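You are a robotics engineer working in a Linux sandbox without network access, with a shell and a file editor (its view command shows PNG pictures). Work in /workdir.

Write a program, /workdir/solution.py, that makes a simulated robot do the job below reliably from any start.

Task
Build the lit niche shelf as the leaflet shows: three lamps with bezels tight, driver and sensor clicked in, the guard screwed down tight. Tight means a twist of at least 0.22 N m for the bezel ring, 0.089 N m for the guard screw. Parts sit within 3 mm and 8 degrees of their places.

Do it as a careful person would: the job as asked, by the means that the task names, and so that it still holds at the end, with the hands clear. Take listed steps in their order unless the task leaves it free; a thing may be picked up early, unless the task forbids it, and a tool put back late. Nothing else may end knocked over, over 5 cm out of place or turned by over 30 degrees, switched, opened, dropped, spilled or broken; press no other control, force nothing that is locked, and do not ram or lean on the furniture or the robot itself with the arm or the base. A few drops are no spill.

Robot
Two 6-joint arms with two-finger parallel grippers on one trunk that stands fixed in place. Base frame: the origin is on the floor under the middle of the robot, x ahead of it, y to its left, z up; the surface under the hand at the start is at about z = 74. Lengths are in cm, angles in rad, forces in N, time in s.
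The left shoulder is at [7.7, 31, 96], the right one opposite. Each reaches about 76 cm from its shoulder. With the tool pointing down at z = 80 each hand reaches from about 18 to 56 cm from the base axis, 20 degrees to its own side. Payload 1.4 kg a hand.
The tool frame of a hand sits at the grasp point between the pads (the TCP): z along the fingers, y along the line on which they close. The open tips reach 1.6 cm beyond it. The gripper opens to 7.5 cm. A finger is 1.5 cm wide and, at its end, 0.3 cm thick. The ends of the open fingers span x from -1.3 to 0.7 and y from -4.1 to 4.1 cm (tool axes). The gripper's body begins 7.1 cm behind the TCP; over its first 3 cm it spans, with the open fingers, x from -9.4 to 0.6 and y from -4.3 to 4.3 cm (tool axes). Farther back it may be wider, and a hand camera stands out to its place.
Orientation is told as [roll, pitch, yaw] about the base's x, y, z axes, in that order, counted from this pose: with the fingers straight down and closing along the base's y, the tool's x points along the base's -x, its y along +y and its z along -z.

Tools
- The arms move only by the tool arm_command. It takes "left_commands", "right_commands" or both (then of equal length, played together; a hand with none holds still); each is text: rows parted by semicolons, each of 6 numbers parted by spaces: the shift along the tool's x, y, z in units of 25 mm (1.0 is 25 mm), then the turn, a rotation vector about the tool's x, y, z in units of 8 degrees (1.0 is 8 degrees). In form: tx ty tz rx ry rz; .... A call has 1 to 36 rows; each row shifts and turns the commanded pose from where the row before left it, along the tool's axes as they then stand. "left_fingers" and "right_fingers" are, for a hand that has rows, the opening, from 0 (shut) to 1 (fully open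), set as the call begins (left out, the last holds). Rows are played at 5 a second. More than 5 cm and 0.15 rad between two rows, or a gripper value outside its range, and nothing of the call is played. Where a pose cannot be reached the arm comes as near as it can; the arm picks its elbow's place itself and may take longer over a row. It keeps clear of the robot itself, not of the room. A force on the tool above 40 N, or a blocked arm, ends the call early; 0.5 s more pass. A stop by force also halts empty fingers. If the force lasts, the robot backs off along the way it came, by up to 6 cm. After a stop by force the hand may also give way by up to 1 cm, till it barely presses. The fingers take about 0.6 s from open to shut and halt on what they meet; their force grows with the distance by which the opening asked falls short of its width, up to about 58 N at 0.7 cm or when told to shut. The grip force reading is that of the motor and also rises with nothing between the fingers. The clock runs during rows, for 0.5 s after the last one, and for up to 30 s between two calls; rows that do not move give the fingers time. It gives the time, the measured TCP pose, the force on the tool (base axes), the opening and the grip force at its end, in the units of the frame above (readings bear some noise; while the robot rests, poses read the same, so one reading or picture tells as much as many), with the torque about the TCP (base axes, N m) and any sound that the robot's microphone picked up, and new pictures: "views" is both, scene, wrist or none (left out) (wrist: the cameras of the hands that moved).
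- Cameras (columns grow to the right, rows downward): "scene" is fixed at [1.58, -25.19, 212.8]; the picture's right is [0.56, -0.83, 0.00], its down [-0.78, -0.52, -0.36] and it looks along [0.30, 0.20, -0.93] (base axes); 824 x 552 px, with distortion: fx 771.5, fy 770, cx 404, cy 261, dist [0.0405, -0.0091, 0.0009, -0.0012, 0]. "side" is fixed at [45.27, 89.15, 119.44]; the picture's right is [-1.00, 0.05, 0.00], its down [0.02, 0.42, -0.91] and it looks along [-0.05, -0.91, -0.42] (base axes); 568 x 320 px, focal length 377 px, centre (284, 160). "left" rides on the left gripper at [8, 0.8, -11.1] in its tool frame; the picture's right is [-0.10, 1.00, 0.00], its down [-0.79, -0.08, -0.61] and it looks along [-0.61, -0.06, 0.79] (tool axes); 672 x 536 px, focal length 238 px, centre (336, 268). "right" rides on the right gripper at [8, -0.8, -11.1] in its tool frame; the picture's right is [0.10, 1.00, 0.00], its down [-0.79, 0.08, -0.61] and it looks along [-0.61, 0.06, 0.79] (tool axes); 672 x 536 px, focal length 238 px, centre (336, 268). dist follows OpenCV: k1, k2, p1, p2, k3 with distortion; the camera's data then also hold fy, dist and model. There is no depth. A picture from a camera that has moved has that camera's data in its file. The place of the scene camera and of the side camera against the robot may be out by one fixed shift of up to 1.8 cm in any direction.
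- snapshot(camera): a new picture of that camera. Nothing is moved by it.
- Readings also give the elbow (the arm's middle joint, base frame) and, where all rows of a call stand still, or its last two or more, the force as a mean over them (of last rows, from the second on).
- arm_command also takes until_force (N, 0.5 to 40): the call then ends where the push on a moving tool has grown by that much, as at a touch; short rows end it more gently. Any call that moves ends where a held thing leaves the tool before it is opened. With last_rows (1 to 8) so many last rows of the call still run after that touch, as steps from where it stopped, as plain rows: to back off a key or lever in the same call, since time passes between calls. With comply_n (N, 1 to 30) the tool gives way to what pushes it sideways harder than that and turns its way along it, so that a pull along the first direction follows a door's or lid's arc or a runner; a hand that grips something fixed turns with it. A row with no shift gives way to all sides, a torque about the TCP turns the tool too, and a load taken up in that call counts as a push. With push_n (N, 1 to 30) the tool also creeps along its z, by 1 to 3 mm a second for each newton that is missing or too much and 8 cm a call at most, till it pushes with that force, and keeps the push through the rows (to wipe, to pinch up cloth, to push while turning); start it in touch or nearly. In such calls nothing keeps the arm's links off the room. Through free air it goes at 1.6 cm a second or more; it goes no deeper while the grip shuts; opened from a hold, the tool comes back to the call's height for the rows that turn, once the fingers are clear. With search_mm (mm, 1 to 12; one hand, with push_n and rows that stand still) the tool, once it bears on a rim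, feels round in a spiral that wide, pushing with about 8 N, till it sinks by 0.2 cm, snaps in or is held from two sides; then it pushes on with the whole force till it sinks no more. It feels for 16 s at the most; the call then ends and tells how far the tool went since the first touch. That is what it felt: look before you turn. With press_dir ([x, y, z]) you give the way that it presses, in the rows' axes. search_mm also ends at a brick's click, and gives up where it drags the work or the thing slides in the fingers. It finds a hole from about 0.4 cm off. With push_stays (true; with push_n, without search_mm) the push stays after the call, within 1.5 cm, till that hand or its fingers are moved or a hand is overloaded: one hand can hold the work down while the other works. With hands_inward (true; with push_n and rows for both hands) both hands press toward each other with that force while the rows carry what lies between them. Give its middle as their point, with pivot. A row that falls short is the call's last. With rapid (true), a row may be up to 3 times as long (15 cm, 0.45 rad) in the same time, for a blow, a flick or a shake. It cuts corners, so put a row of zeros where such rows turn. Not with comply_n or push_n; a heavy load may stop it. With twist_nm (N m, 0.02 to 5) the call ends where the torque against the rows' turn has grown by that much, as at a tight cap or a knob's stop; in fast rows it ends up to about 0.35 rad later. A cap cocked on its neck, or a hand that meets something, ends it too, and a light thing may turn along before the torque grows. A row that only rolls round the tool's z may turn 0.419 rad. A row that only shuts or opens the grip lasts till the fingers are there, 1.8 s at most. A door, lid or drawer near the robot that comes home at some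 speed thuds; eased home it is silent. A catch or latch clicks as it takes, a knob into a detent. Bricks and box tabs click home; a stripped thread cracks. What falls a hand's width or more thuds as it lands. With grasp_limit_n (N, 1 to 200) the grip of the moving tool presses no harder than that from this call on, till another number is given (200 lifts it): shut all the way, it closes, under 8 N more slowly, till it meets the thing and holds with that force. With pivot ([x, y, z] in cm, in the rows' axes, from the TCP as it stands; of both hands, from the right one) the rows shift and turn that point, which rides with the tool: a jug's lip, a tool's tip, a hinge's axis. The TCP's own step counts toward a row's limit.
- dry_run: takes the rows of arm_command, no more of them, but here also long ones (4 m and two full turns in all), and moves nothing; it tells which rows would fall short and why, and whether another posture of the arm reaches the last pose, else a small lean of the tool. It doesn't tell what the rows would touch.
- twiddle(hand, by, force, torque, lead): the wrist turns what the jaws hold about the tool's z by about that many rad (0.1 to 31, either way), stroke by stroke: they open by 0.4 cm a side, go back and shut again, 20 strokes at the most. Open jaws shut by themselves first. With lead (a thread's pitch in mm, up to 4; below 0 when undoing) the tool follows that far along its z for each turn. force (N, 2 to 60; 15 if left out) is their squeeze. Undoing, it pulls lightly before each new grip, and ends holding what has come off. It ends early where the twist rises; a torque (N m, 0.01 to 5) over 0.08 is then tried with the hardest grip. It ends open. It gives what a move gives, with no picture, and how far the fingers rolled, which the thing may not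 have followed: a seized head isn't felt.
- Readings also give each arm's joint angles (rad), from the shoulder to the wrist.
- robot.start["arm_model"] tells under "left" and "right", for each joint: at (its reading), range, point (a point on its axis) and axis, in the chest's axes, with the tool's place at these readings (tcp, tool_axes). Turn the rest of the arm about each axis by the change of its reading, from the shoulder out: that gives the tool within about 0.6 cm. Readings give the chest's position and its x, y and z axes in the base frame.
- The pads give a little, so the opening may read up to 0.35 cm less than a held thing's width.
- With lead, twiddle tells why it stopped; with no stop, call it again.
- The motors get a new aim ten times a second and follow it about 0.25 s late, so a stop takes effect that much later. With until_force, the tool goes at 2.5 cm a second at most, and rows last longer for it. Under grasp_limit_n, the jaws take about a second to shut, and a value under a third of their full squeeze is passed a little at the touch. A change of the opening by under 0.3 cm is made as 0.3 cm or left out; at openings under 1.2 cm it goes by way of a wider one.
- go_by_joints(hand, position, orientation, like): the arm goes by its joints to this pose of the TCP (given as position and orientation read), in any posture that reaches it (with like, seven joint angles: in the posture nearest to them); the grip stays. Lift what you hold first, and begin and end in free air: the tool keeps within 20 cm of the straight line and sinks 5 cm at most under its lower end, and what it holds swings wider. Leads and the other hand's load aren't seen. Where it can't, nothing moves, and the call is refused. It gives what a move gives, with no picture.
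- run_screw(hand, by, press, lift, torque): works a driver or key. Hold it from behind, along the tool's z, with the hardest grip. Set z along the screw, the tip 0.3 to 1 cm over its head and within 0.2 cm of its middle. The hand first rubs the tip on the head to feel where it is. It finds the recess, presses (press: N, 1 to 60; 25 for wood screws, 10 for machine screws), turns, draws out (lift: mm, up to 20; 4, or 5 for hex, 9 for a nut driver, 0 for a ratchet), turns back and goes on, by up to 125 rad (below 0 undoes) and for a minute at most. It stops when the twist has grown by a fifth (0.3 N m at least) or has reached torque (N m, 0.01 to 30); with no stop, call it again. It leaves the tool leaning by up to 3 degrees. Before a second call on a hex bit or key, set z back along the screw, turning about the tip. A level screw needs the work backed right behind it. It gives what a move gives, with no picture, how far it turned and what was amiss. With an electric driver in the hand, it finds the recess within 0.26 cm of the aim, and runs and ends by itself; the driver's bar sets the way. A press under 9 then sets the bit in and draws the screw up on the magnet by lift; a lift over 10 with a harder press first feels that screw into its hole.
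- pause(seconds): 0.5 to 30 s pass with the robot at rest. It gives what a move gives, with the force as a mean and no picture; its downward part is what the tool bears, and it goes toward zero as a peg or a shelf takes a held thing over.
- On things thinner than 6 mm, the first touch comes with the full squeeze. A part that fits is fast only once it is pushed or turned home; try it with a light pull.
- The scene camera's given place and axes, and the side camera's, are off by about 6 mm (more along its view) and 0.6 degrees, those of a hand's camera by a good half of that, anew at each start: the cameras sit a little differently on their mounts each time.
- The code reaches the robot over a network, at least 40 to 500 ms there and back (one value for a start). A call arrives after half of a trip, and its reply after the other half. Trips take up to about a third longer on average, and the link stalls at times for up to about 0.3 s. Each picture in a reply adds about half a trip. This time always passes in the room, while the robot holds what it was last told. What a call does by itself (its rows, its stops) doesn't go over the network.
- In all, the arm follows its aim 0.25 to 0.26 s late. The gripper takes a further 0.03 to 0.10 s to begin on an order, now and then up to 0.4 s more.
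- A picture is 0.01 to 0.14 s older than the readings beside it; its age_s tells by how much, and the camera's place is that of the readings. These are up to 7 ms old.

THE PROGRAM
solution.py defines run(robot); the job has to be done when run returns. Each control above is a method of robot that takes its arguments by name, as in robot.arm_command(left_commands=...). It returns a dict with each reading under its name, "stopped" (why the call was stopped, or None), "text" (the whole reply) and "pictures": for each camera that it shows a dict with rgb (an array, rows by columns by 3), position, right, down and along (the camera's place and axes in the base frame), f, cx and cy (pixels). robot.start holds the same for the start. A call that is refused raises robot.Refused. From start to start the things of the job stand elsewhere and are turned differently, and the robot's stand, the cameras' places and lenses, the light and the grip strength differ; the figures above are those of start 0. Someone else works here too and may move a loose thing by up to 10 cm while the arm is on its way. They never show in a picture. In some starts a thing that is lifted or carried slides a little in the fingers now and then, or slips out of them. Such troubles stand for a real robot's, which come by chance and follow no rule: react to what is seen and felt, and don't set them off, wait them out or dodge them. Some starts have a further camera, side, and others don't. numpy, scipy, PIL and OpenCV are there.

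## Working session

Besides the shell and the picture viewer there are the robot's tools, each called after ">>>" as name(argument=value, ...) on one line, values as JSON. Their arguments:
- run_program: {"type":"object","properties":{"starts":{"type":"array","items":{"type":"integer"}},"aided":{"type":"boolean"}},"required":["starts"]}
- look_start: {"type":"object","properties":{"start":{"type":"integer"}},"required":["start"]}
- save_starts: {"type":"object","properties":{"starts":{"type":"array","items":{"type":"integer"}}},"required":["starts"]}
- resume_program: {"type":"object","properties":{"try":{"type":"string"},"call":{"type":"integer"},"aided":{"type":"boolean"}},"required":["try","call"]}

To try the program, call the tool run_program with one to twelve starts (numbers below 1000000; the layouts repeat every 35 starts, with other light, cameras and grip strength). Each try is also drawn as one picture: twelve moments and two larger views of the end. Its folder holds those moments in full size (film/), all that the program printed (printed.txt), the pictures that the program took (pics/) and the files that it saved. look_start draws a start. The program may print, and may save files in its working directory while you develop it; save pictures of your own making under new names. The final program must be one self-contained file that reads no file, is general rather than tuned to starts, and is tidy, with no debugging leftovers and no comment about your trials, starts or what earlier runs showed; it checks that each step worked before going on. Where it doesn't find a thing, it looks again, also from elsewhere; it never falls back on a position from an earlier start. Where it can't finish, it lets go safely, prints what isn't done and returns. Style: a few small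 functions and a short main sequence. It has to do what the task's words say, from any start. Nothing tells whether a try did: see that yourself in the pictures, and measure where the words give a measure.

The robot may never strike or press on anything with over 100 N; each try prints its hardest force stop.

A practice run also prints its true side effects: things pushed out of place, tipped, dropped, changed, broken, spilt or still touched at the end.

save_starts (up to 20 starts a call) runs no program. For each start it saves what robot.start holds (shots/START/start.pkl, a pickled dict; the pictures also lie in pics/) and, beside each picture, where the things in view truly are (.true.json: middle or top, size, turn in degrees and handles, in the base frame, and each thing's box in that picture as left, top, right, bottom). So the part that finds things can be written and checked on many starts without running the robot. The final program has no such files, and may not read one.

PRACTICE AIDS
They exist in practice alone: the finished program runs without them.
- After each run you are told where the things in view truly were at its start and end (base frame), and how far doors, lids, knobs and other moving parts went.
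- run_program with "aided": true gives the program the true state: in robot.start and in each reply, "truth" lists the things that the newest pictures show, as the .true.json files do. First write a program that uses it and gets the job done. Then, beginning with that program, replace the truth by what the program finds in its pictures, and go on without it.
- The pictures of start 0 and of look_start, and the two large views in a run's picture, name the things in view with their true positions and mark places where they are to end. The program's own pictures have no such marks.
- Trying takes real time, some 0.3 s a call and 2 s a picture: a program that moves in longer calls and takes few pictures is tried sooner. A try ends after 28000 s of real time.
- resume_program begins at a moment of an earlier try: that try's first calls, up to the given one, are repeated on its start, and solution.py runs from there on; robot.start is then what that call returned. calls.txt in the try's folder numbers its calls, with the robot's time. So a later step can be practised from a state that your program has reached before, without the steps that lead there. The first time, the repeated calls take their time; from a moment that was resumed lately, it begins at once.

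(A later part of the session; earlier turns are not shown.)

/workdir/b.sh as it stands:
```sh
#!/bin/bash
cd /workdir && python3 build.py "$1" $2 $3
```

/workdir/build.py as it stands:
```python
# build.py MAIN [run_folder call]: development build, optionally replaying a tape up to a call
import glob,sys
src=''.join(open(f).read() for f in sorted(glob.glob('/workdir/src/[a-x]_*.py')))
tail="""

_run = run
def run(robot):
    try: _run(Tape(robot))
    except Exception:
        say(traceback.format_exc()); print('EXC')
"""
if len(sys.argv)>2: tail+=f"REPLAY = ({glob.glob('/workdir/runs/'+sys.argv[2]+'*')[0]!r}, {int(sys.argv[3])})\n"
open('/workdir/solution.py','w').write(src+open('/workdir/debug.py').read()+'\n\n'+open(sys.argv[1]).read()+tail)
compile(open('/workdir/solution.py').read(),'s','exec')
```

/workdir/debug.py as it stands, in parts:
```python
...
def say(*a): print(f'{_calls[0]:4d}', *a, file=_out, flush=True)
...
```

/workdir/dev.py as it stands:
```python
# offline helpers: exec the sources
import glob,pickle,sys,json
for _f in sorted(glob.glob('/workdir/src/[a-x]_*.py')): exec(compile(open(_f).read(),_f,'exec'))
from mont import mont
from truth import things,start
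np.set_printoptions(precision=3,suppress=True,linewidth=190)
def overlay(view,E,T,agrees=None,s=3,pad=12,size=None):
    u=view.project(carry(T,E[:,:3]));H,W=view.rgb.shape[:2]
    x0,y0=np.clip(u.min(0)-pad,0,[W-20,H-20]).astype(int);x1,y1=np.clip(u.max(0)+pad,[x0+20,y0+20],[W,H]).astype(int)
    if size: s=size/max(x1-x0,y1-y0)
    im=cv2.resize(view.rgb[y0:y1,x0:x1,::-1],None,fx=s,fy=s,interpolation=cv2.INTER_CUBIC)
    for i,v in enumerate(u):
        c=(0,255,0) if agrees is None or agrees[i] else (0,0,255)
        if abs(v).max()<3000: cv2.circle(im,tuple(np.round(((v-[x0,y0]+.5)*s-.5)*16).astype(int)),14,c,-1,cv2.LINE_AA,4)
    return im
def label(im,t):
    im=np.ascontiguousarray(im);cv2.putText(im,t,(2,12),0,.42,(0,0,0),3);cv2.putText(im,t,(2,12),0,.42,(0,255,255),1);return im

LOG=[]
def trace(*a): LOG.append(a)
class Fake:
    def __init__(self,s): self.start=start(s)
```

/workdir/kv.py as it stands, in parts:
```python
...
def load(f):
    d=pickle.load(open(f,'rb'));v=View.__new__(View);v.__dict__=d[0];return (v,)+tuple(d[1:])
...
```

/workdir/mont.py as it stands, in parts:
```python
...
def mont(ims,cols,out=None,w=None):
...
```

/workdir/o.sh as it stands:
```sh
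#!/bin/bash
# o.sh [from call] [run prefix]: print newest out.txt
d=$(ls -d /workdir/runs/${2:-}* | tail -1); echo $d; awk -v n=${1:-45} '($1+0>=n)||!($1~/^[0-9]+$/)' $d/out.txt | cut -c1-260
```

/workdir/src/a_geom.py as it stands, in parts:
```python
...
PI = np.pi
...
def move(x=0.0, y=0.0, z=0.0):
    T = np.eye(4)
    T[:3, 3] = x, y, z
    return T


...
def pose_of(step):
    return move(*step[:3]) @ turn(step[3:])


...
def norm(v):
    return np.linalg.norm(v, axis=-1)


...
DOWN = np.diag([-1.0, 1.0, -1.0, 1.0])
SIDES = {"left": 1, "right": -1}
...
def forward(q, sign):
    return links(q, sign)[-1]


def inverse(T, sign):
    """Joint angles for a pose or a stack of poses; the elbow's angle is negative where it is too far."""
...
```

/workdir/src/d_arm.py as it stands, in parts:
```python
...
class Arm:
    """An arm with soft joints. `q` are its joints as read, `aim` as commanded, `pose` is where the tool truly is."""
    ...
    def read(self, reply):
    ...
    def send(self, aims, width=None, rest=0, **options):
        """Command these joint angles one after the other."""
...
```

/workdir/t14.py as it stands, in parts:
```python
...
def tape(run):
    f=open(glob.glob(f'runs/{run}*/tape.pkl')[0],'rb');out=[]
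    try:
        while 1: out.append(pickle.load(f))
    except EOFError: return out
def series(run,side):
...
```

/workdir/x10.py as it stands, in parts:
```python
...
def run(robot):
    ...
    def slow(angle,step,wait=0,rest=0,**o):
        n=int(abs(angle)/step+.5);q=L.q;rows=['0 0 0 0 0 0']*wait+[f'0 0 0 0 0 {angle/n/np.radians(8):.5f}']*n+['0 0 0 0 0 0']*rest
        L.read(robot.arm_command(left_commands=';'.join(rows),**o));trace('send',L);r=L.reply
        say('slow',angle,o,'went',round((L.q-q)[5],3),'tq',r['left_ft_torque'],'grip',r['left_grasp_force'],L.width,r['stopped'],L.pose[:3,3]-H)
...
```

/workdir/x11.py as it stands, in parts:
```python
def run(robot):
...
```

```bash
cd /workdir; python3 - <<'E'
from t14 import *
T=tape('030_start20');ims=[]
for n in (40,43,47,51):
    name,a,r=T[n];p=r['pictures']['left'];ims.append(label(cv2.imdecode(p['rgb'],1)[...,::-1],str(n)));print(n,p['position'],[(t['name'],t['centre']) for t in r['truth'] if t['name']=='diffuser'])
mont(ims,2,'v/a.png',520)
import subprocess
print(subprocess.run('grep -l "stopped in" runs/030*/out.txt',shell=True,capture_output=True,text=True).stdout)
for s in (22,24,5):
  for n,c,q,qr,tau,C,Tt,r in series(f'030_start{s}/'[:-1],'left'):
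    if q[1]>1.15: print(s,n,((c-q)*1000).round(),q.round(2),r['left_contact_force'],r['left_position'])
E
ls runs/030_start20; grep -n "" runs/030_start20/calls.txt | sed -n 40,50p
```

```text
40 [29.2 32.2 93.6] [('diffuser', [59.7, 51.2, 75.5]), ('diffuser', [55.2, 41.0, 75.5]), ('diffuser', [71.8, 35.6, 74.6])]
43 [39.2 36.9 92.8] [('diffuser', [59.7, 51.2, 75.5]), ('diffuser', [55.2, 41.0, 75.5]), ('diffuser', [71.8, 35.6, 74.6])]
47 [46.7 39.2 91.2] [('diffuser', [59.7, 51.2, 75.5]), ('diffuser', [55.2, 41.0, 75.5]), ('diffuser', [71.8, 35.6, 74.6])]
51 [39.4 51.9 91.5] [('diffuser', [59.7, 51.2, 75.5]), ('diffuser', [55.3, 41.2, 75.5]), ('diffuser', [71.8, 35.6, 74.6])]
runs/030_start20/out.txt

22 4 [-0.  7. -6.  3.  2.  0.] [ 0.6  1.2  0.5  1.1  1.6 -0. ] [8.2, -5.0, -0.5] [52.47, 0.85, 85.24]
22 6 [-3.  4.  2. -0. -2. -8.] [ 0.5  1.2  0.5  1.2  1.4 -0.7] [-2.5, 1.0, 1.1] [51.91, 1.8, 85.36]
22 8 [  3.  -9.  26. -15.   4.   2.] [0.6 1.2 0.5 1.2 1.8 0.7] [-0.5, 0.6, -0.3] [52.0, 1.94, 85.13]
22 47 [ -3.  13. -22.  11.  -1.  -2.] [0.1 1.2 0.5 1.  1.6 0. ] [7.8, -2.2, -0.9] [61.97, 22.86, 82.34]
22 51 [-2.  1.  2. -9. -0. -2.] [0.  1.3 0.5 0.8 1.6 0. ] [-5.9, -0.9, 0.7] [68.64, 28.04, 81.41]
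22 55 [-0. -1.  1. -2.  3.  3.] [-0.   1.2  0.5  1.1  1.6  0. ] [7.7, 0.4, -0.4] [61.58, 32.19, 82.18]
24 6 [ -2.   8. -19.  11.  -1.   2.] [ 0.3  1.2  0.6  1.3  1.4 -0.6] [7.8, -2.9, -0.3] [53.95, 13.25, 84.71]
24 8 [-3. -4.  3. -2. -3.  3.] [0.3 1.2 0.5 1.3 1.6 0.7] [6.4, -1.9, 1.3] [54.2, 13.18, 84.82]
24 41 [  1. -33.  83. -47.  -3.   5.] [-0.   1.2  0.4  1.3  1.5  0. ] [-3.1, -0.6, 0.3] [58.81, 30.23, 83.83]
24 47 [ -2. -25.  54. -30.  -1.   2.] [-0.1  1.3  0.4  0.8  1.5  0. ] [-3.9, -0.9, 1.2] [67.28, 37.59, 81.5]
24 49 [ -2.   6. -14.   7.  -1.   0.] [-0.2  1.2  0.5  1.2  1.5  0. ] [-9.5, -2.9, -0.2] [58.15, 39.98, 82.2]
24 53 [  1. -18.  41. -20.  -2.   1.] [-0.2  1.3  0.4  0.8  1.5  0. ] [8.3, 1.8, -1.1] [67.34, 45.04, 81.63]
24 57 [  3.  14. -30.  18.   2.   0.] [-0.5  1.2  0.5  1.1  1.5  0. ] [5.7, 2.8, -0.5] [53.79, 55.7, 82.51]
5 4 [  2.   8. -12.  11.  -3.   2.] [ 0.6  1.2  0.5  0.9  1.6 -0. ] [-2.9, 2.1, -0.6] [56.3, -2.31, 85.26]
5 6 [ -2.  13. -37.  20.  -4.  -4.] [ 0.6  1.2  0.5  1.1  1.3 -0.7] [8.3, -4.8, 0.6] [53.99, -1.81, 85.33]
5 8 [  4.  28. -70.  37.   5.   8.] [0.6 1.2 0.5 1.  1.8 0.7] [5.2, -4.0, 0.8] [53.96, -1.5, 85.27]
5 43 [  3.  17. -36.  14.   0.   3.] [ 0.2  1.2  0.5  0.9  1.6 -0. ] [6.4, -2.2, -1.3] [64.22, 17.5, 82.06]
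5 49 [  1.   2. -40.   4.   4.  -1.] [ 0.   1.3  0.5  0.7  1.5 -0. ] [-6.7, -0.1, -0.8] [69.34, 28.58, 81.15]
5 55 [ -3.   3. -27.   6.  -1.  -2.] [-0.   1.2  0.5  1.1  1.6 -0. ] [12.3, 0.6, 0.2] [59.7, 31.59, 82.1]
calls.txt
film
film.png
k001_scene.pkl
k002_view.pkl
k003_view.pkl
k004_view.pkl
k005_view.pkl
k006_view.pkl
k007_view.pkl
k008_view.pkl
k009_view.pkl
k010_view.pkl
k011_view.pkl
k012_view.pkl
k013_view.pkl
k014_view.pkl
k015_view.pkl
out.txt
pics
printed.txt
solution.py
tape.pkl
40:40 84.6 s snapshot
41:41 89.3 s arm_command
42:42 91.9 s arm_command
43:43 92.1 s snapshot
44:44 94.4 s arm_command
45:45 94.6 s snapshot
46:46 98.1 s arm_command
47:47 98.3 s snapshot
48:48 100.6 s arm_command
49:49 104.7 s arm_command
50:50 107.7 s arm_command
```

View /workdir/v/a.png

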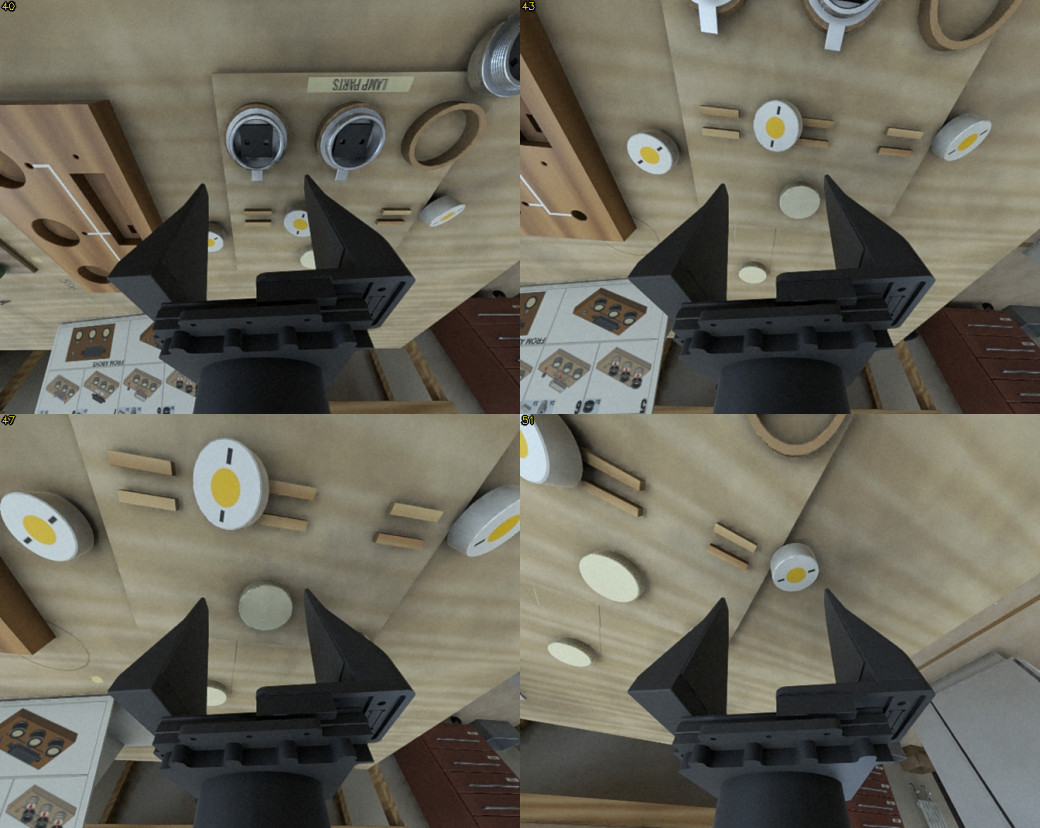

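```bash
cd /workdir; python3 - <<'E'
from t14 import *
np.set_printoptions(precision=2)
T=tape('030_start20')
def meas(r):
    M=move(*r['left_position']);M[:3,:3]=Rotation.from_euler('xyz',r['left_orientation']).as_matrix();return M@DOWN
C=meas(T[39][2])
for n in (41,42,44,46,48,49,50):
    name,a,r=T[n];P=[]
    for row in a['left_commands'].split(';'):
        C=C@pose_of(np.array(row.split(),float)*np.repeat([2.5,np.radians(8)],3));P.append(np.r_[C[:3,3],inverse(C,1)[2]])
    print(n,' '.join(str(p) for p in (P if n in(48,49) else P[-3:])),'\n   meas',meas(r)[:3,3],r['text'].split('\n')[-3:] if n in (41,48) else '')
    if r['stopped']: C=meas(r)
E
```

```text
41 [69.53 33.34 85.31  0.46] [69.53 33.34 85.31  0.46] [69.75 33.36 83.61  0.49] 
   meas [70.63 33.59 86.93] ['chest axes: [[1.0, 0.0, 0.0], [0.0, 1.0, 0.0], [0.0, 0.0, 1.0]]', 'stops so far: 1', 'stopped in row 17 (left hand): the arm was blocked; the commanded pose is now the measured one']
42 [52.15 37.31 83.89  1.22] [48.98 37.44 83.84  1.32] [48.98 37.44 83.84  1.32] 
   meas [48.37 37.74 82.31] 
44 [40.88 41.76 83.85  1.72] [39.13 42.26 83.79  1.82] [39.13 42.26 83.79  1.82] 
   meas [38.84 42.29 83.38] 
46 [56.63 41.23 84.22  0.78] [57.81 40.75 84.09  0.68] [57.83 40.76 83.28  0.71] 
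   meas [56.99 40.84 81.98] 
48 [56.89 40.91 83.97  0.67] [56.89 40.91 83.97  0.67] [58.14 43.2  84.16  0.62] [59.25 45.59 84.44  0.56] [60.21 48.06 84.62  0.52] [61.02 50.61 84.88  0.48] [61.02 50.61 84.88  0.48] [61.43 50.77 83.16  0.47] 
   meas [58.56 48.95 81.26] ['chest axes: [[1.0, 0.0, 0.0], [0.0, 1.0, 0.0], [0.0, 0.0, 1.0]]', 'stops so far: 2, the hardest at 40 N', 'stopped in row 8 (left hand): the force on the tool passed its limit at 40 N (the readings are from after the stop); the commanded pose is now the measured one']
49 [58.3  48.75 84.44  0.5 ] [58.3  48.75 84.44  0.5 ] [56.78 50.22 84.55  0.61] [55.1  51.55 84.63  0.72] [53.25 52.73 84.67  0.83] [51.27 53.75 84.66  0.93] [49.16 54.58 84.62  1.04] [46.93 55.24 84.54  1.15] [44.6  55.7  84.42  1.25] [42.19 55.96 84.25  1.36] [39.72 56.02 84.04  1.47] [37.2  55.86 83.79  1.57] [34.66 55.49 83.5   1.68] [32.1  54.91 83.16  1.79] [32.11 54.92 82.91  1.79] 
   meas [33.24 55.66 83.86] 
50 [47.81 57.64 84.11  0.89] [49.24 57.29 83.88  0.79] [49.25 57.3  83.39  0.8 ] 
   meas [48.35 56.78 82.27] 
```

View /workdir/runs/030_start20/film.png

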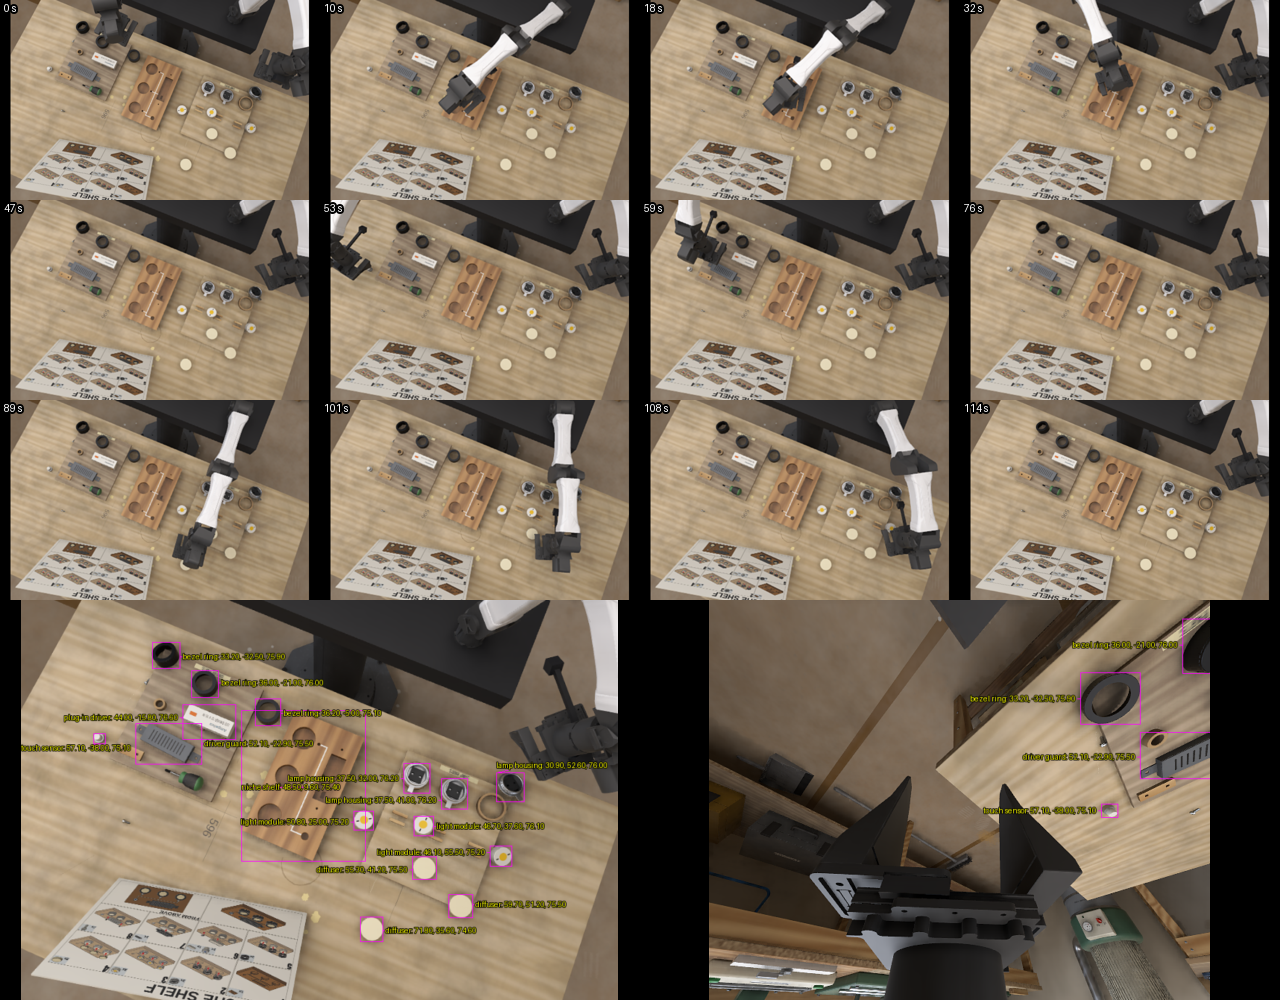

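```bash
cd /workdir; python3 - <<'E'
from t14 import *
T=tape('030_start20')
rows=T[41][1]['left_commands']
open('solution.py','w').write(f'''
import numpy as np
def run(robot):
    f=open('out.txt','w')
    def go(rows,**o):
        r=robot.arm_command(left_commands=rows,**o);print(len(rows.split(';')),r['time_s'],r['left_position'],r['left_orientation'],r['left_joint angles'],r['left_contact_force'],r['stopped'],file=f,flush=True)
    rows={rows!r}.split(';');Z='0 0 0 0 0 0'
    go(';'.join(rows[:7]));go(Z);go(Z)
    go(';'.join(rows[7:12]));go(Z);go(Z)
    go(';'.join(rows[12:15]));go(Z);go(Z);go(Z,views='scene')
    go(rows[16]);go(Z);go(Z);go(Z)
    for k in range(3):
        go('0 1 0 0 0 0;0 1 0 0 0 0');go(Z);go(Z);go('0 -1 0 0 0 0;0 -1 0 0 0 0');go(Z);go(Z)
''')
E
```

```text
(no output)
```

>>> resume_program(try="030_start20", call=40)

```text
start 20: the program ran to its end; ended at 117 s after 32 calls; force stops 1, the hardest at 40 N; side effects: none; picture: runs/031_start20/film.png
truly, at the start (base frame, cm): niche shelf middle [48.5, 9.6, 75.4], turned 0.0 degrees; lamp housing middle [30.9, 52.6, 76.0], turned -45.0 degrees; light module middle [46.1, 55.5, 75.2], turned 136.0 degrees; diffuser middle [59.7, 51.2, 75.5], turned -170.0 degrees; lamp housing middle [37.5, 41.0, 76.2], turned -90.0 degrees; light module middle [46.7, 37.6, 76.1], turned -7.0 degrees; diffuser middle [55.2, 41.0, 75.5], turned -90.0 degrees; lamp housing middle [37.5, 32.0, 76.2], turned -90.0 degrees; light module middle [50.8, 25.0, 75.2], turned 125.0 degrees; diffuser middle [71.8, 35.6, 74.6], turned -143.0 degrees; driver guard middle [52.1, -22.9, 75.5], turned 86.0 degrees; bezel ring middle [36.2, -5.0, 75.1], turned -163.0 degrees; bezel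 ring middle [36.0, -21.0, 76.0], turned -90.0 degrees; bezel ring middle [33.2, -32.5, 75.9], turned 15.0 degrees; plug-in driver middle [44.0, -15.8, 76.6], turned -90.0 degrees; touch sensor middle [57.1, -38.0, 75.1], turned -102.0 degrees
truly, at the end (base frame, cm): niche shelf middle [48.5, 9.6, 75.4], turned 0.0 degrees; lamp housing middle [30.9, 52.6, 76.0], turned -45.0 degrees; light module middle [46.1, 55.5, 75.2], turned 136.0 degrees; diffuser middle [59.7, 51.2, 75.5], turned -170.0 degrees; lamp housing middle [37.5, 41.0, 76.2], turned -90.0 degrees; light module middle [46.7, 37.6, 76.1], turned -7.0 degrees; diffuser middle [55.2, 41.0, 75.5], turned -90.0 degrees; lamp housing middle [37.5, 32.0, 76.2], turned -90.0 degrees; light module middle [50.8, 25.0, 75.2], turned 125.0 degrees; diffuser middle [71.8, 35.6, 74.6], turned -143.0 degrees; driver guard middle [52.1, -22.9, 75.5], turned 86.0 degrees; bezel ring middle [36.2, -5.0, 75.1], turned -163.0 degrees; bezel ring middle [36.0, -21.0, 76.0], turned -90.0 degrees; bezel ring middle [33.2, -32.5, 75.9], turned 15.0 degrees; plug-in driver middle [44.0, -15.8, 76.6], turned -90.0 degrees; touch sensor middle [57.1, -38.0, 75.1], turned -102.0 degrees
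```

```bash
cd /workdir; cat $(ls -d runs/* | tail -1)/out.txt | cut -c1-200
```

```text
7 86.9 [55.08, 32.89, 85.02] [0.012, -0.374, 0.058] [-0.054, 0.754, 0.0, 1.309, 0.707, 1.583, 0.003] [7.0, 0.4, 0.3] None
1 87.8 [54.99, 32.96, 84.84] [0.011, -0.37, 0.06] [-0.058, 0.754, 0.0, 1.314, 0.703, 1.583, 0.002] [0.4, -0.5, 0.9] None
1 88.8 [54.98, 32.96, 84.84] [0.011, -0.37, 0.06] [-0.058, 0.754, 0.0, 1.314, 0.703, 1.583, 0.002] [0.9, -0.6, -0.5] None
5 90.4 [65.28, 33.49, 85.65] [0.011, -0.576, 0.061] [-0.056, 1.044, 0.0, 0.812, 0.712, 1.585, 0.005] [-11.5, -0.8, -1.7] None
1 91.3 [65.03, 33.5, 85.44] [0.011, -0.566, 0.061] [-0.056, 1.042, 0.0, 0.817, 0.717, 1.585, 0.005] [-9.0, -0.3, -0.9] None
1 92.2 [65.06, 33.5, 85.47] [0.011, -0.566, 0.061] [-0.056, 1.042, 0.0, 0.815, 0.717, 1.585, 0.005] [-7.8, 0.1, -2.1] None
3 93.5 [69.68, 33.53, 86.0] [0.009, -0.695, 0.059] [-0.052, 1.204, 0.0, 0.534, 0.709, 1.585, 0.005] [6.9, -0.1, -0.3] None
1 94.3 [68.66, 33.56, 84.7] [0.008, -0.649, 0.061] [-0.054, 1.189, 0.0, 0.597, 0.705, 1.585, 0.007] [-33.0, -1.2, -5.1] None
1 95.4 [66.82, 33.5, 81.63] [0.011, -0.56, 0.061] [-0.054, 1.208, 0.0, 0.646, 0.73, 1.585, 0.005] [6.5, -0.1, -0.4] stopped in row 1 (left hand): the force on the tool passed its limit at 40 N (the re
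1 96.3 [66.78, 33.5, 81.06] [0.011, -0.553, 0.061] [-0.054, 1.222, 0.0, 0.637, 0.73, 1.585, 0.005] [12.8, 1.0, -0.3] None
1 97.3 [67.16, 33.62, 80.18] [0.008, -0.572, 0.063] [-0.056, 1.225, 0.0, 0.674, 0.672, 1.583, 0.005] [0.4, 0.4, 0.4] None
1 98.1 [67.13, 33.55, 80.2] [0.01, -0.572, 0.061] [-0.054, 1.222, 0.0, 0.677, 0.67, 1.585, 0.005] [3.6, 0.5, -0.3] None
1 99.0 [67.13, 33.55, 80.2] [0.01, -0.572, 0.061] [-0.054, 1.222, 0.0, 0.677, 0.67, 1.585, 0.005] [3.5, 0.4, -0.9] None
1 99.9 [67.13, 33.55, 80.21] [0.01, -0.572, 0.061] [-0.054, 1.222, 0.0, 0.679, 0.67, 1.585, 0.005] [3.0, 0.4, -0.6] None
2 101.0 [67.18, 38.45, 81.55] [0.012, -0.597, 0.061] [-0.141, 1.21, 0.0, 0.656, 0.677, 1.538, -0.066] [-7.4, -1.4, 0.1] None
1 101.8 [67.18, 38.5, 81.57] [0.013, -0.598, 0.063] [-0.143, 1.21, 0.0, 0.656, 0.677, 1.539, -0.066] [-4.2, -0.8, 1.0] None
1 102.7 [67.18, 38.5, 81.57] [0.013, -0.598, 0.063] [-0.143, 1.21, 0.0, 0.656, 0.677, 1.539, -0.066] [-4.5, -0.5, -0.1] None
2 103.7 [67.04, 33.42, 80.28] [0.008, -0.567, 0.059] [-0.054, 1.218, 0.0, 0.679, 0.675, 1.583, 0.005] [-2.2, 0.4, -0.1] None
1 104.6 [67.04, 33.35, 80.32] [0.007, -0.569, 0.058] [-0.052, 1.218, 0.0, 0.679, 0.675, 1.581, 0.005] [0.0, 0.7, 0.8] None
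1 105.5 [67.04, 33.35, 80.33] [0.007, -0.569, 0.058] [-0.052, 1.218, 0.0, 0.679, 0.675, 1.581, 0.005] [1.5, -0.6, -0.9] None
2 106.5 [66.88, 38.4, 80.85] [0.011, -0.586, 0.061] [-0.141, 1.21, 0.0, 0.682, 0.665, 1.538, -0.066] [-9.1, -1.2, 0.0] None
1 107.4 [66.81, 38.44, 80.63] [0.011, -0.581, 0.062] [-0.141, 1.213, 0.0, 0.681, 0.667, 1.539, -0.066] [3.9, 0.6, 0.9] None
1 108.2 [66.81, 38.44, 80.63] [0.011, -0.581, 0.062] [-0.141, 1.213, 0.0, 0.681, 0.667, 1.539, -0.066] [3.6, 0.9, 0.3] None
2 109.3 [67.34, 33.1, 80.79] [0.007, -0.585, 0.058] [-0.047, 1.208, 0.0, 0.688, 0.663, 1.585, 0.009] [-5.9, 0.8, -0.1] None
1 110.1 [67.34, 33.1, 80.81] [0.007, -0.585, 0.058] [-0.047, 1.208, 0.0, 0.688, 0.663, 1.583, 0.009] [-3.6, 0.5, -0.2] None
1 111.0 [67.35, 33.1, 80.82] [0.007, -0.585, 0.058] [-0.047, 1.208, 0.0, 0.686, 0.663, 1.583, 0.009] [-4.2, -0.2, 0.4] None
2 112.0 [67.19, 38.17, 81.3] [0.012, -0.593, 0.061] [-0.136, 1.216, 0.0, 0.653, 0.679, 1.541, -0.063] [-10.2, -2.2, -0.5] None
1 112.9 [66.89, 38.21, 80.89] [0.011, -0.581, 0.065] [-0.138, 1.22, 0.0, 0.658, 0.684, 1.541, -0.061] [-6.6, -0.1, 0.5] None
1 113.8 [66.9, 38.21, 80.9] [0.01, -0.581, 0.063] [-0.138, 1.22, 0.0, 0.658, 0.684, 1.541, -0.063] [-6.4, 0.0, -0.6] None
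2 115.0 [67.54, 33.23, 80.68] [0.007, -0.581, 0.058] [-0.049, 1.234, 0.0, 0.641, 0.686, 1.583, 0.007] [10.7, 1.6, -0.4] None
1 115.9 [67.57, 33.22, 80.63] [0.007, -0.583, 0.058] [-0.049, 1.236, 0.0, 0.637, 0.686, 1.583, 0.007] [4.9, 0.5, 0.6] None
1 116.8 [67.56, 33.22, 80.63] [0.007, -0.581, 0.058] [-0.049, 1.236, 0.0, 0.637, 0.686, 1.583, 0.007] [5.3, -0.1, 0.8] None
```

```bash
cd /workdir; python3 - <<'E'
from t14 import *
np.set_printoptions(precision=1)
for d in sorted(glob.glob('runs/030*')):
  run=d[5:]
  for side in SIDES:
    f=open(d+'/tape.pkl','rb');
    import t14
    t14.tape=lambda r,d=d:tape0(d)
    def tape0(d):
        f=open(d+'/tape.pkl','rb');out=[]
        try:
            while 1: out.append(pickle.load(f))
        except EOFError: return out
    rows=[]
    for n,c,q,qr,tau,C,T,r in t14.series(run,side):
        if r['stopped']: break
        rows.append((c[2],norm((C-T)[:3,3])*10,abs(r[side+'_contact_force'][0])))
    rows=np.array(rows);print(run[9:],side[0],'>1.2:',np.median(rows[rows[:,0]>1.2,1]).round(1),' '.join(f'{a:.2f}:{b:.0f}' for a,b,c in sorted(rows.tolist()) if a<1.0))
E
```

```text
11 l >1.2: 1.9 0.46:2 0.46:1 0.47:2 0.47:4 0.48:3 0.51:1 0.76:2 0.78:3 0.82:3
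11 r >1.2: 1.8 0.45:1 0.47:2 0.50:5 0.55:2 0.70:4 0.87:2 0.88:3 0.99:2
13 l >1.2: 1.9 0.51:2 0.84:3 0.84:4 0.97:1
13 r >1.2: 1.7 0.51:10 0.66:3 0.73:2 0.73:3
15 l >1.2: 1.6 0.46:3 0.46:3 0.48:1 0.49:3 0.49:3 0.63:1 0.68:4
15 r >1.2: 1.8 0.45:1 0.47:1 0.48:6 0.51:16 0.51:1 0.71:1 0.91:3 0.95:5
2 l >1.2: 1.7 0.50:3 0.66:2 0.70:2 0.86:3 0.86:3 0.92:4
2 r >1.2: 1.4 0.46:9 0.70:2 0.83:4 0.85:2
20 l >1.2: 1.5 0.77:7 0.93:4 0.95:3
20 r >1.2: 2.3 0.48:3 0.50:4 0.50:1 0.66:4 0.90:3
22 l >1.2: 1.8 0.45:2 0.48:2 0.48:1 0.50:3 0.50:2 0.51:2 0.66:2 0.78:1 0.79:3
22 r >1.2: 2.0 0.46:1 0.46:1 0.47:2 0.49:2 0.49:3 0.71:3 0.77:3 0.89:4
24 l >1.2: 2.0 0.46:3 0.47:1 0.48:2 0.49:1 0.51:5 0.53:2 0.54:1 0.61:3 0.85:3
24 r >1.2: 1.7 0.45:2 0.46:1 0.46:2 0.47:3 0.51:4 0.63:5 0.87:2
3 l >1.2: 1.9 0.45:2 0.47:1 0.73:2 0.86:4 0.86:2 0.90:4
3 r >1.2: 1.6 0.52:10 0.63:1 0.64:2 0.71:2 0.87:3
31 l >1.2: 1.9 0.47:1 0.47:3 0.48:2 0.48:2 0.49:4 0.51:1 0.84:1
31 r >1.2: 2.0 0.47:1 0.47:3 0.48:3 0.49:2 0.80:4 0.91:5
5 l >1.2: 2.1 0.46:15 0.47:3 0.47:5 0.49:3 0.50:2 0.51:8 0.56:4 0.86:1 0.92:2
5 r >1.2: 1.7 0.45:4 0.50:4 0.50:1 0.50:2 0.51:5 0.71:2 0.78:4
7 l >1.2: 2.2 0.49:9 0.50:8 0.67:6 0.89:4 0.91:2
7 r >1.2: 2.0 0.45:3 0.47:3 0.48:3 0.51:1 0.85:3 0.86:2
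8 l >1.2: 1.7 0.45:4 0.51:2 0.58:2 0.59:1 0.59:2 0.64:4 0.72:3 0.83:3
8 r >1.2: 1.8 0.46:3 0.48:2 0.50:2 0.62:2 0.71:3 0.73:5 0.74:2 0.96:3
```

```bash
cd /workdir; cat > x12.py <<'E'
def run(robot):
    arm=Arm(robot,'left') if 'left_position' in robot.start else None
    if arm is None:
        robot.start=robot.pause(seconds=.5);arm=Arm(robot,'left')
    arm.jump=None
    def show(t):
        C=forward(arm.aim,1);T=forward(arm.q,1);say(t,'aim',arm.aim[1:4].round(2),'lag',((arm.aim-arm.q)*1000).round()[1:4],'err',((T-C)[[0,2],3]*10).round(),arm.reply['left_contact_force'])
    def go(goal,step):
        n=int(norm((forward(goal,1)-forward(arm.aim,1))[:3,3])/step)+1;arm.send(np.linspace(arm.aim,goal,n+1)[1:])
    def jump(goal):
        G=forward(goal,1);a=Rotation.from_matrix((G@DOWN)[:3,:3]).as_euler('xyz');arm.read(robot.go_by_joints(hand='left',position=G[:3,3].tolist(),orientation=a.tolist()));arm.aim=goal
    for q4 in (.7,1.1):
      jump(np.array([-.05,.7,1.2,q4,PI/2,0]));show('jump')
      try:
        for e in (.9,.75,.65,.57,.5,.44,.38,.33):
            go(np.array([-.05,1.2-.55*(e-.45)-.25*(q4-.7),e,q4,PI/2,0]),.6);show('move')
            for k in range(2): arm.read(robot.pause(seconds=.6));show('    pause')
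            arm.send([],rest=2);show('    zero')
      except Trouble: show('STOP')
E
./b.sh x12.py
```

```text
(no output)
```

>>> resume_program(try="030_start20", call=40)

```text
start 20: the program ran to its end; ended at 132 s after 36 calls; force stops 2, the hardest at 40 N; side effects: none; picture: runs/032_start20/film.png
truly, at the start (base frame, cm): niche shelf middle [48.5, 9.6, 75.4], turned 0.0 degrees; lamp housing middle [30.9, 52.6, 76.0], turned -45.0 degrees; light module middle [46.1, 55.5, 75.2], turned 136.0 degrees; diffuser middle [59.7, 51.2, 75.5], turned -170.0 degrees; lamp housing middle [37.5, 41.0, 76.2], turned -90.0 degrees; light module middle [46.7, 37.6, 76.1], turned -7.0 degrees; diffuser middle [55.2, 41.0, 75.5], turned -90.0 degrees; lamp housing middle [37.5, 32.0, 76.2], turned -90.0 degrees; light module middle [50.8, 25.0, 75.2], turned 125.0 degrees; diffuser middle [71.8, 35.6, 74.6], turned -143.0 degrees; driver guard middle [52.1, -22.9, 75.5], turned 86.0 degrees; bezel ring middle [36.2, -5.0, 75.1], turned -163.0 degrees; bezel ring middle [36.0, -21.0, 76.0], turned -90.0 degrees; bezel ring middle [33.2, -32.5, 75.9], turned 15.0 degrees; plug-in driver middle [44.0, -15.8, 76.6], turned -90.0 degrees; touch sensor middle [57.1, -38.0, 75.1], turned -102.0 degrees
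truly, at the end (base frame, cm): niche shelf middle [48.5, 9.6, 75.4], turned 0.0 degrees; lamp housing middle [30.9, 52.6, 76.0], turned -45.0 degrees; light module middle [46.1, 55.5, 75.2], turned 136.0 degrees; diffuser middle [59.7, 51.2, 75.5], turned -170.0 degrees; lamp housing middle [37.5, 41.0, 76.2], turned -90.0 degrees; light module middle [46.7, 37.6, 76.1], turned -7.0 degrees; diffuser middle [55.2, 41.0, 75.5], turned -90.0 degrees; lamp housing middle [37.5, 32.0, 76.2], turned -90.0 degrees; light module middle [50.8, 25.0, 75.2], turned 125.0 degrees; diffuser middle [71.8, 35.6, 74.6], turned -143.0 degrees; driver guard middle [52.1, -22.9, 75.5], turned 86.0 degrees; bezel ring middle [36.2, -5.0, 75.1], turned -163.0 degrees; bezel ring middle [36.0, -21.0, 76.0], turned -90.0 degrees; bezel ring middle [33.2, -32.5, 75.9], turned 15.0 degrees; plug-in driver middle [44.0, -15.8, 76.6], turned -90.0 degrees; touch sensor middle [57.1, -38.0, 75.1], turned -102.0 degrees
```

```bash
cd /workdir; ./o.sh 0 | cut -c1-130
```

```text
/workdir/runs/032_start20
   1 jump aim [0.7 1.2 0.7] lag [  6. -27.  17.] err [-3. -4.] [-0.3, 0.0, -0.5]
   2 move aim [0.95 0.9  0.7 ] lag [  8. -11.   6.] err [-0.  1.] [-9.4, -0.8, -0.8]
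   3     pause aim [0.95 0.9  0.7 ] lag [  8. -10.   5.] err [-0.  2.] [-2.5, 0.6, -0.4]
   4     pause aim [0.95 0.9  0.7 ] lag [  8. -10.   5.] err [-0.  2.] [-3.3, -0.2, -0.7]
   5     zero aim [0.95 0.9  0.7 ] lag [ 8. -9.  5.] err [-0.  2.] [-3.0, -0.4, 0.1]
   6 move aim [1.03 0.75 0.7 ] lag [  8. -11.   9.] err [0. 2.] [-13.2, -0.9, -0.9]
   7     pause aim [1.03 0.75 0.7 ] lag [ 8. -5.  7.] err [1. 4.] [-4.0, -0.8, 0.4]
   8     pause aim [1.03 0.75 0.7 ] lag [ 8. -5.  7.] err [1. 4.] [-3.9, 0.8, 0.1]
   9     zero aim [1.03 0.75 0.7 ] lag [ 8. -5.  7.] err [1. 4.] [-3.6, -0.7, 0.3]
  10 move aim [1.09 0.65 0.7 ] lag [  5. -21.  12.] err [-1. -3.] [-9.8, -0.8, -0.1]
  11     pause aim [1.09 0.65 0.7 ] lag [  4. -24.  10.] err [-2. -6.] [-8.0, -0.2, -2.2]
  12     pause aim [1.09 0.65 0.7 ] lag [  4. -24.   9.] err [-2. -5.] [-7.6, -0.7, -1.7]
  13     zero aim [1.09 0.65 0.7 ] lag [  3. -21.   8.] err [-2. -5.] [-7.9, -0.5, -1.5]
  14 move aim [1.13 0.57 0.7 ] lag [ 24. -72.  17.] err [ -8. -10.] [-10.2, 0.6, -3.8]
  15     pause aim [1.13 0.57 0.7 ] lag [ 16. -77.   5.] err [-12. -18.] [-27.1, -1.3, -6.3]
  16     pause aim [1.13 0.57 0.7 ] lag [ 16. -77.   5.] err [-12. -18.] [-27.6, -1.0, -6.1]
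  17     zero aim [1.13 0.57 0.7 ] lag [ 16. -77.   5.] err [-12. -18.] [-27.2, -1.1, -6.5]
  18    ! 108.5 left ['stops so far: 1, the hardest at 40 N', 'stopped in row 2 (left hand): the force on the tool passed its limi
  18 STOP aim [1.16 0.64 0.72] lag [0. 0. 0.] err [0. 0.] [-1.5, 0.2, -1.4]
  19 jump aim [0.7 1.2 1.1] lag [-16.  14. -20.] err [-2. -3.] [8.6, 1.0, 1.4]
  20    ! 112.8 left ['stops so far: 1, the hardest at 40 N']
  20 move aim [0.85 0.9  1.1 ] lag [-1. 11. -7.] err [1. 2.] [7.6, -0.4, 1.9]
  21     pause aim [0.85 0.9  1.1 ] lag [ -3.  14. -10.] err [1. 2.] [2.5, -0.5, 0.1]
  22     pause aim [0.85 0.9  1.1 ] lag [-3. 14. -9.] err [1. 2.] [1.2, 0.6, 0.5]
  23    ! 116.4 left ['stops so far: 1, the hardest at 40 N']
  23     zero aim [0.85 0.9  1.1 ] lag [-3. 14. -9.] err [1. 2.] [1.3, 0.0, 0.0]
  24    ! 118.0 left ['stops so far: 1, the hardest at 40 N']
  24 move aim [0.93 0.75 1.1 ] lag [ 6. -8.  8.] err [1. 1.] [-7.6, -0.4, -2.2]
  25     pause aim [0.93 0.75 1.1 ] lag [  8. -10.   9.] err [1. 1.] [-2.8, -0.3, -0.3]
  26     pause aim [0.93 0.75 1.1 ] lag [ 7. -8.  9.] err [1. 1.] [-3.2, -0.7, 0.3]
  27    ! 121.6 left ['stops so far: 1, the hardest at 40 N']
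  27     zero aim [0.93 0.75 1.1 ] lag [ 7. -8.  9.] err [1. 1.] [-2.5, -0.2, -0.4]
  28    ! 122.9 left ['stops so far: 1, the hardest at 40 N']
  28 move aim [0.99 0.65 1.1 ] lag [ 8. -9.  9.] err [1. 2.] [-11.0, -0.2, -2.3]
  29     pause aim [0.99 0.65 1.1 ] lag [  8. -14.   6.] err [-1. -0.] [-7.2, -0.1, -1.2]
  30     pause aim [0.99 0.65 1.1 ] lag [  6. -12.   5.] err [-1.  0.] [-7.6, -0.7, -1.5]
  31    ! 126.4 left ['stops so far: 1, the hardest at 40 N']
  31     zero aim [0.99 0.65 1.1 ] lag [  6. -11.   4.] err [-1.  0.] [-7.0, -0.6, -2.8]
  32    ! 127.7 left ['stops so far: 1, the hardest at 40 N']
  32 move aim [1.03 0.57 1.1 ] lag [ 11. -48.  11.] err [-6. -8.] [-25.8, -2.1, -9.4]
  33     pause aim [1.03 0.57 1.1 ] lag [ 11. -73.  10.] err [-11. -16.] [-25.3, -0.1, -8.5]
  34     pause aim [1.03 0.57 1.1 ] lag [ 11. -73.  10.] err [-11. -16.] [-25.4, -1.2, -9.1]
  35    ! 131.2 left ['stops so far: 1, the hardest at 40 N']
  35     zero aim [1.03 0.57 1.1 ] lag [ 12. -74.  10.] err [-11. -16.] [-24.3, -1.3, -9.0]
  36    ! 132.2 left ['stops so far: 2, the hardest at 40 N', 'stopped in row 2 (left hand): the force on the tool passed its limi
  36 STOP aim [1.03 0.65 1.09] lag [0. 0. 0.] err [0. 0.] [7.5, -0.1, 1.8]
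```

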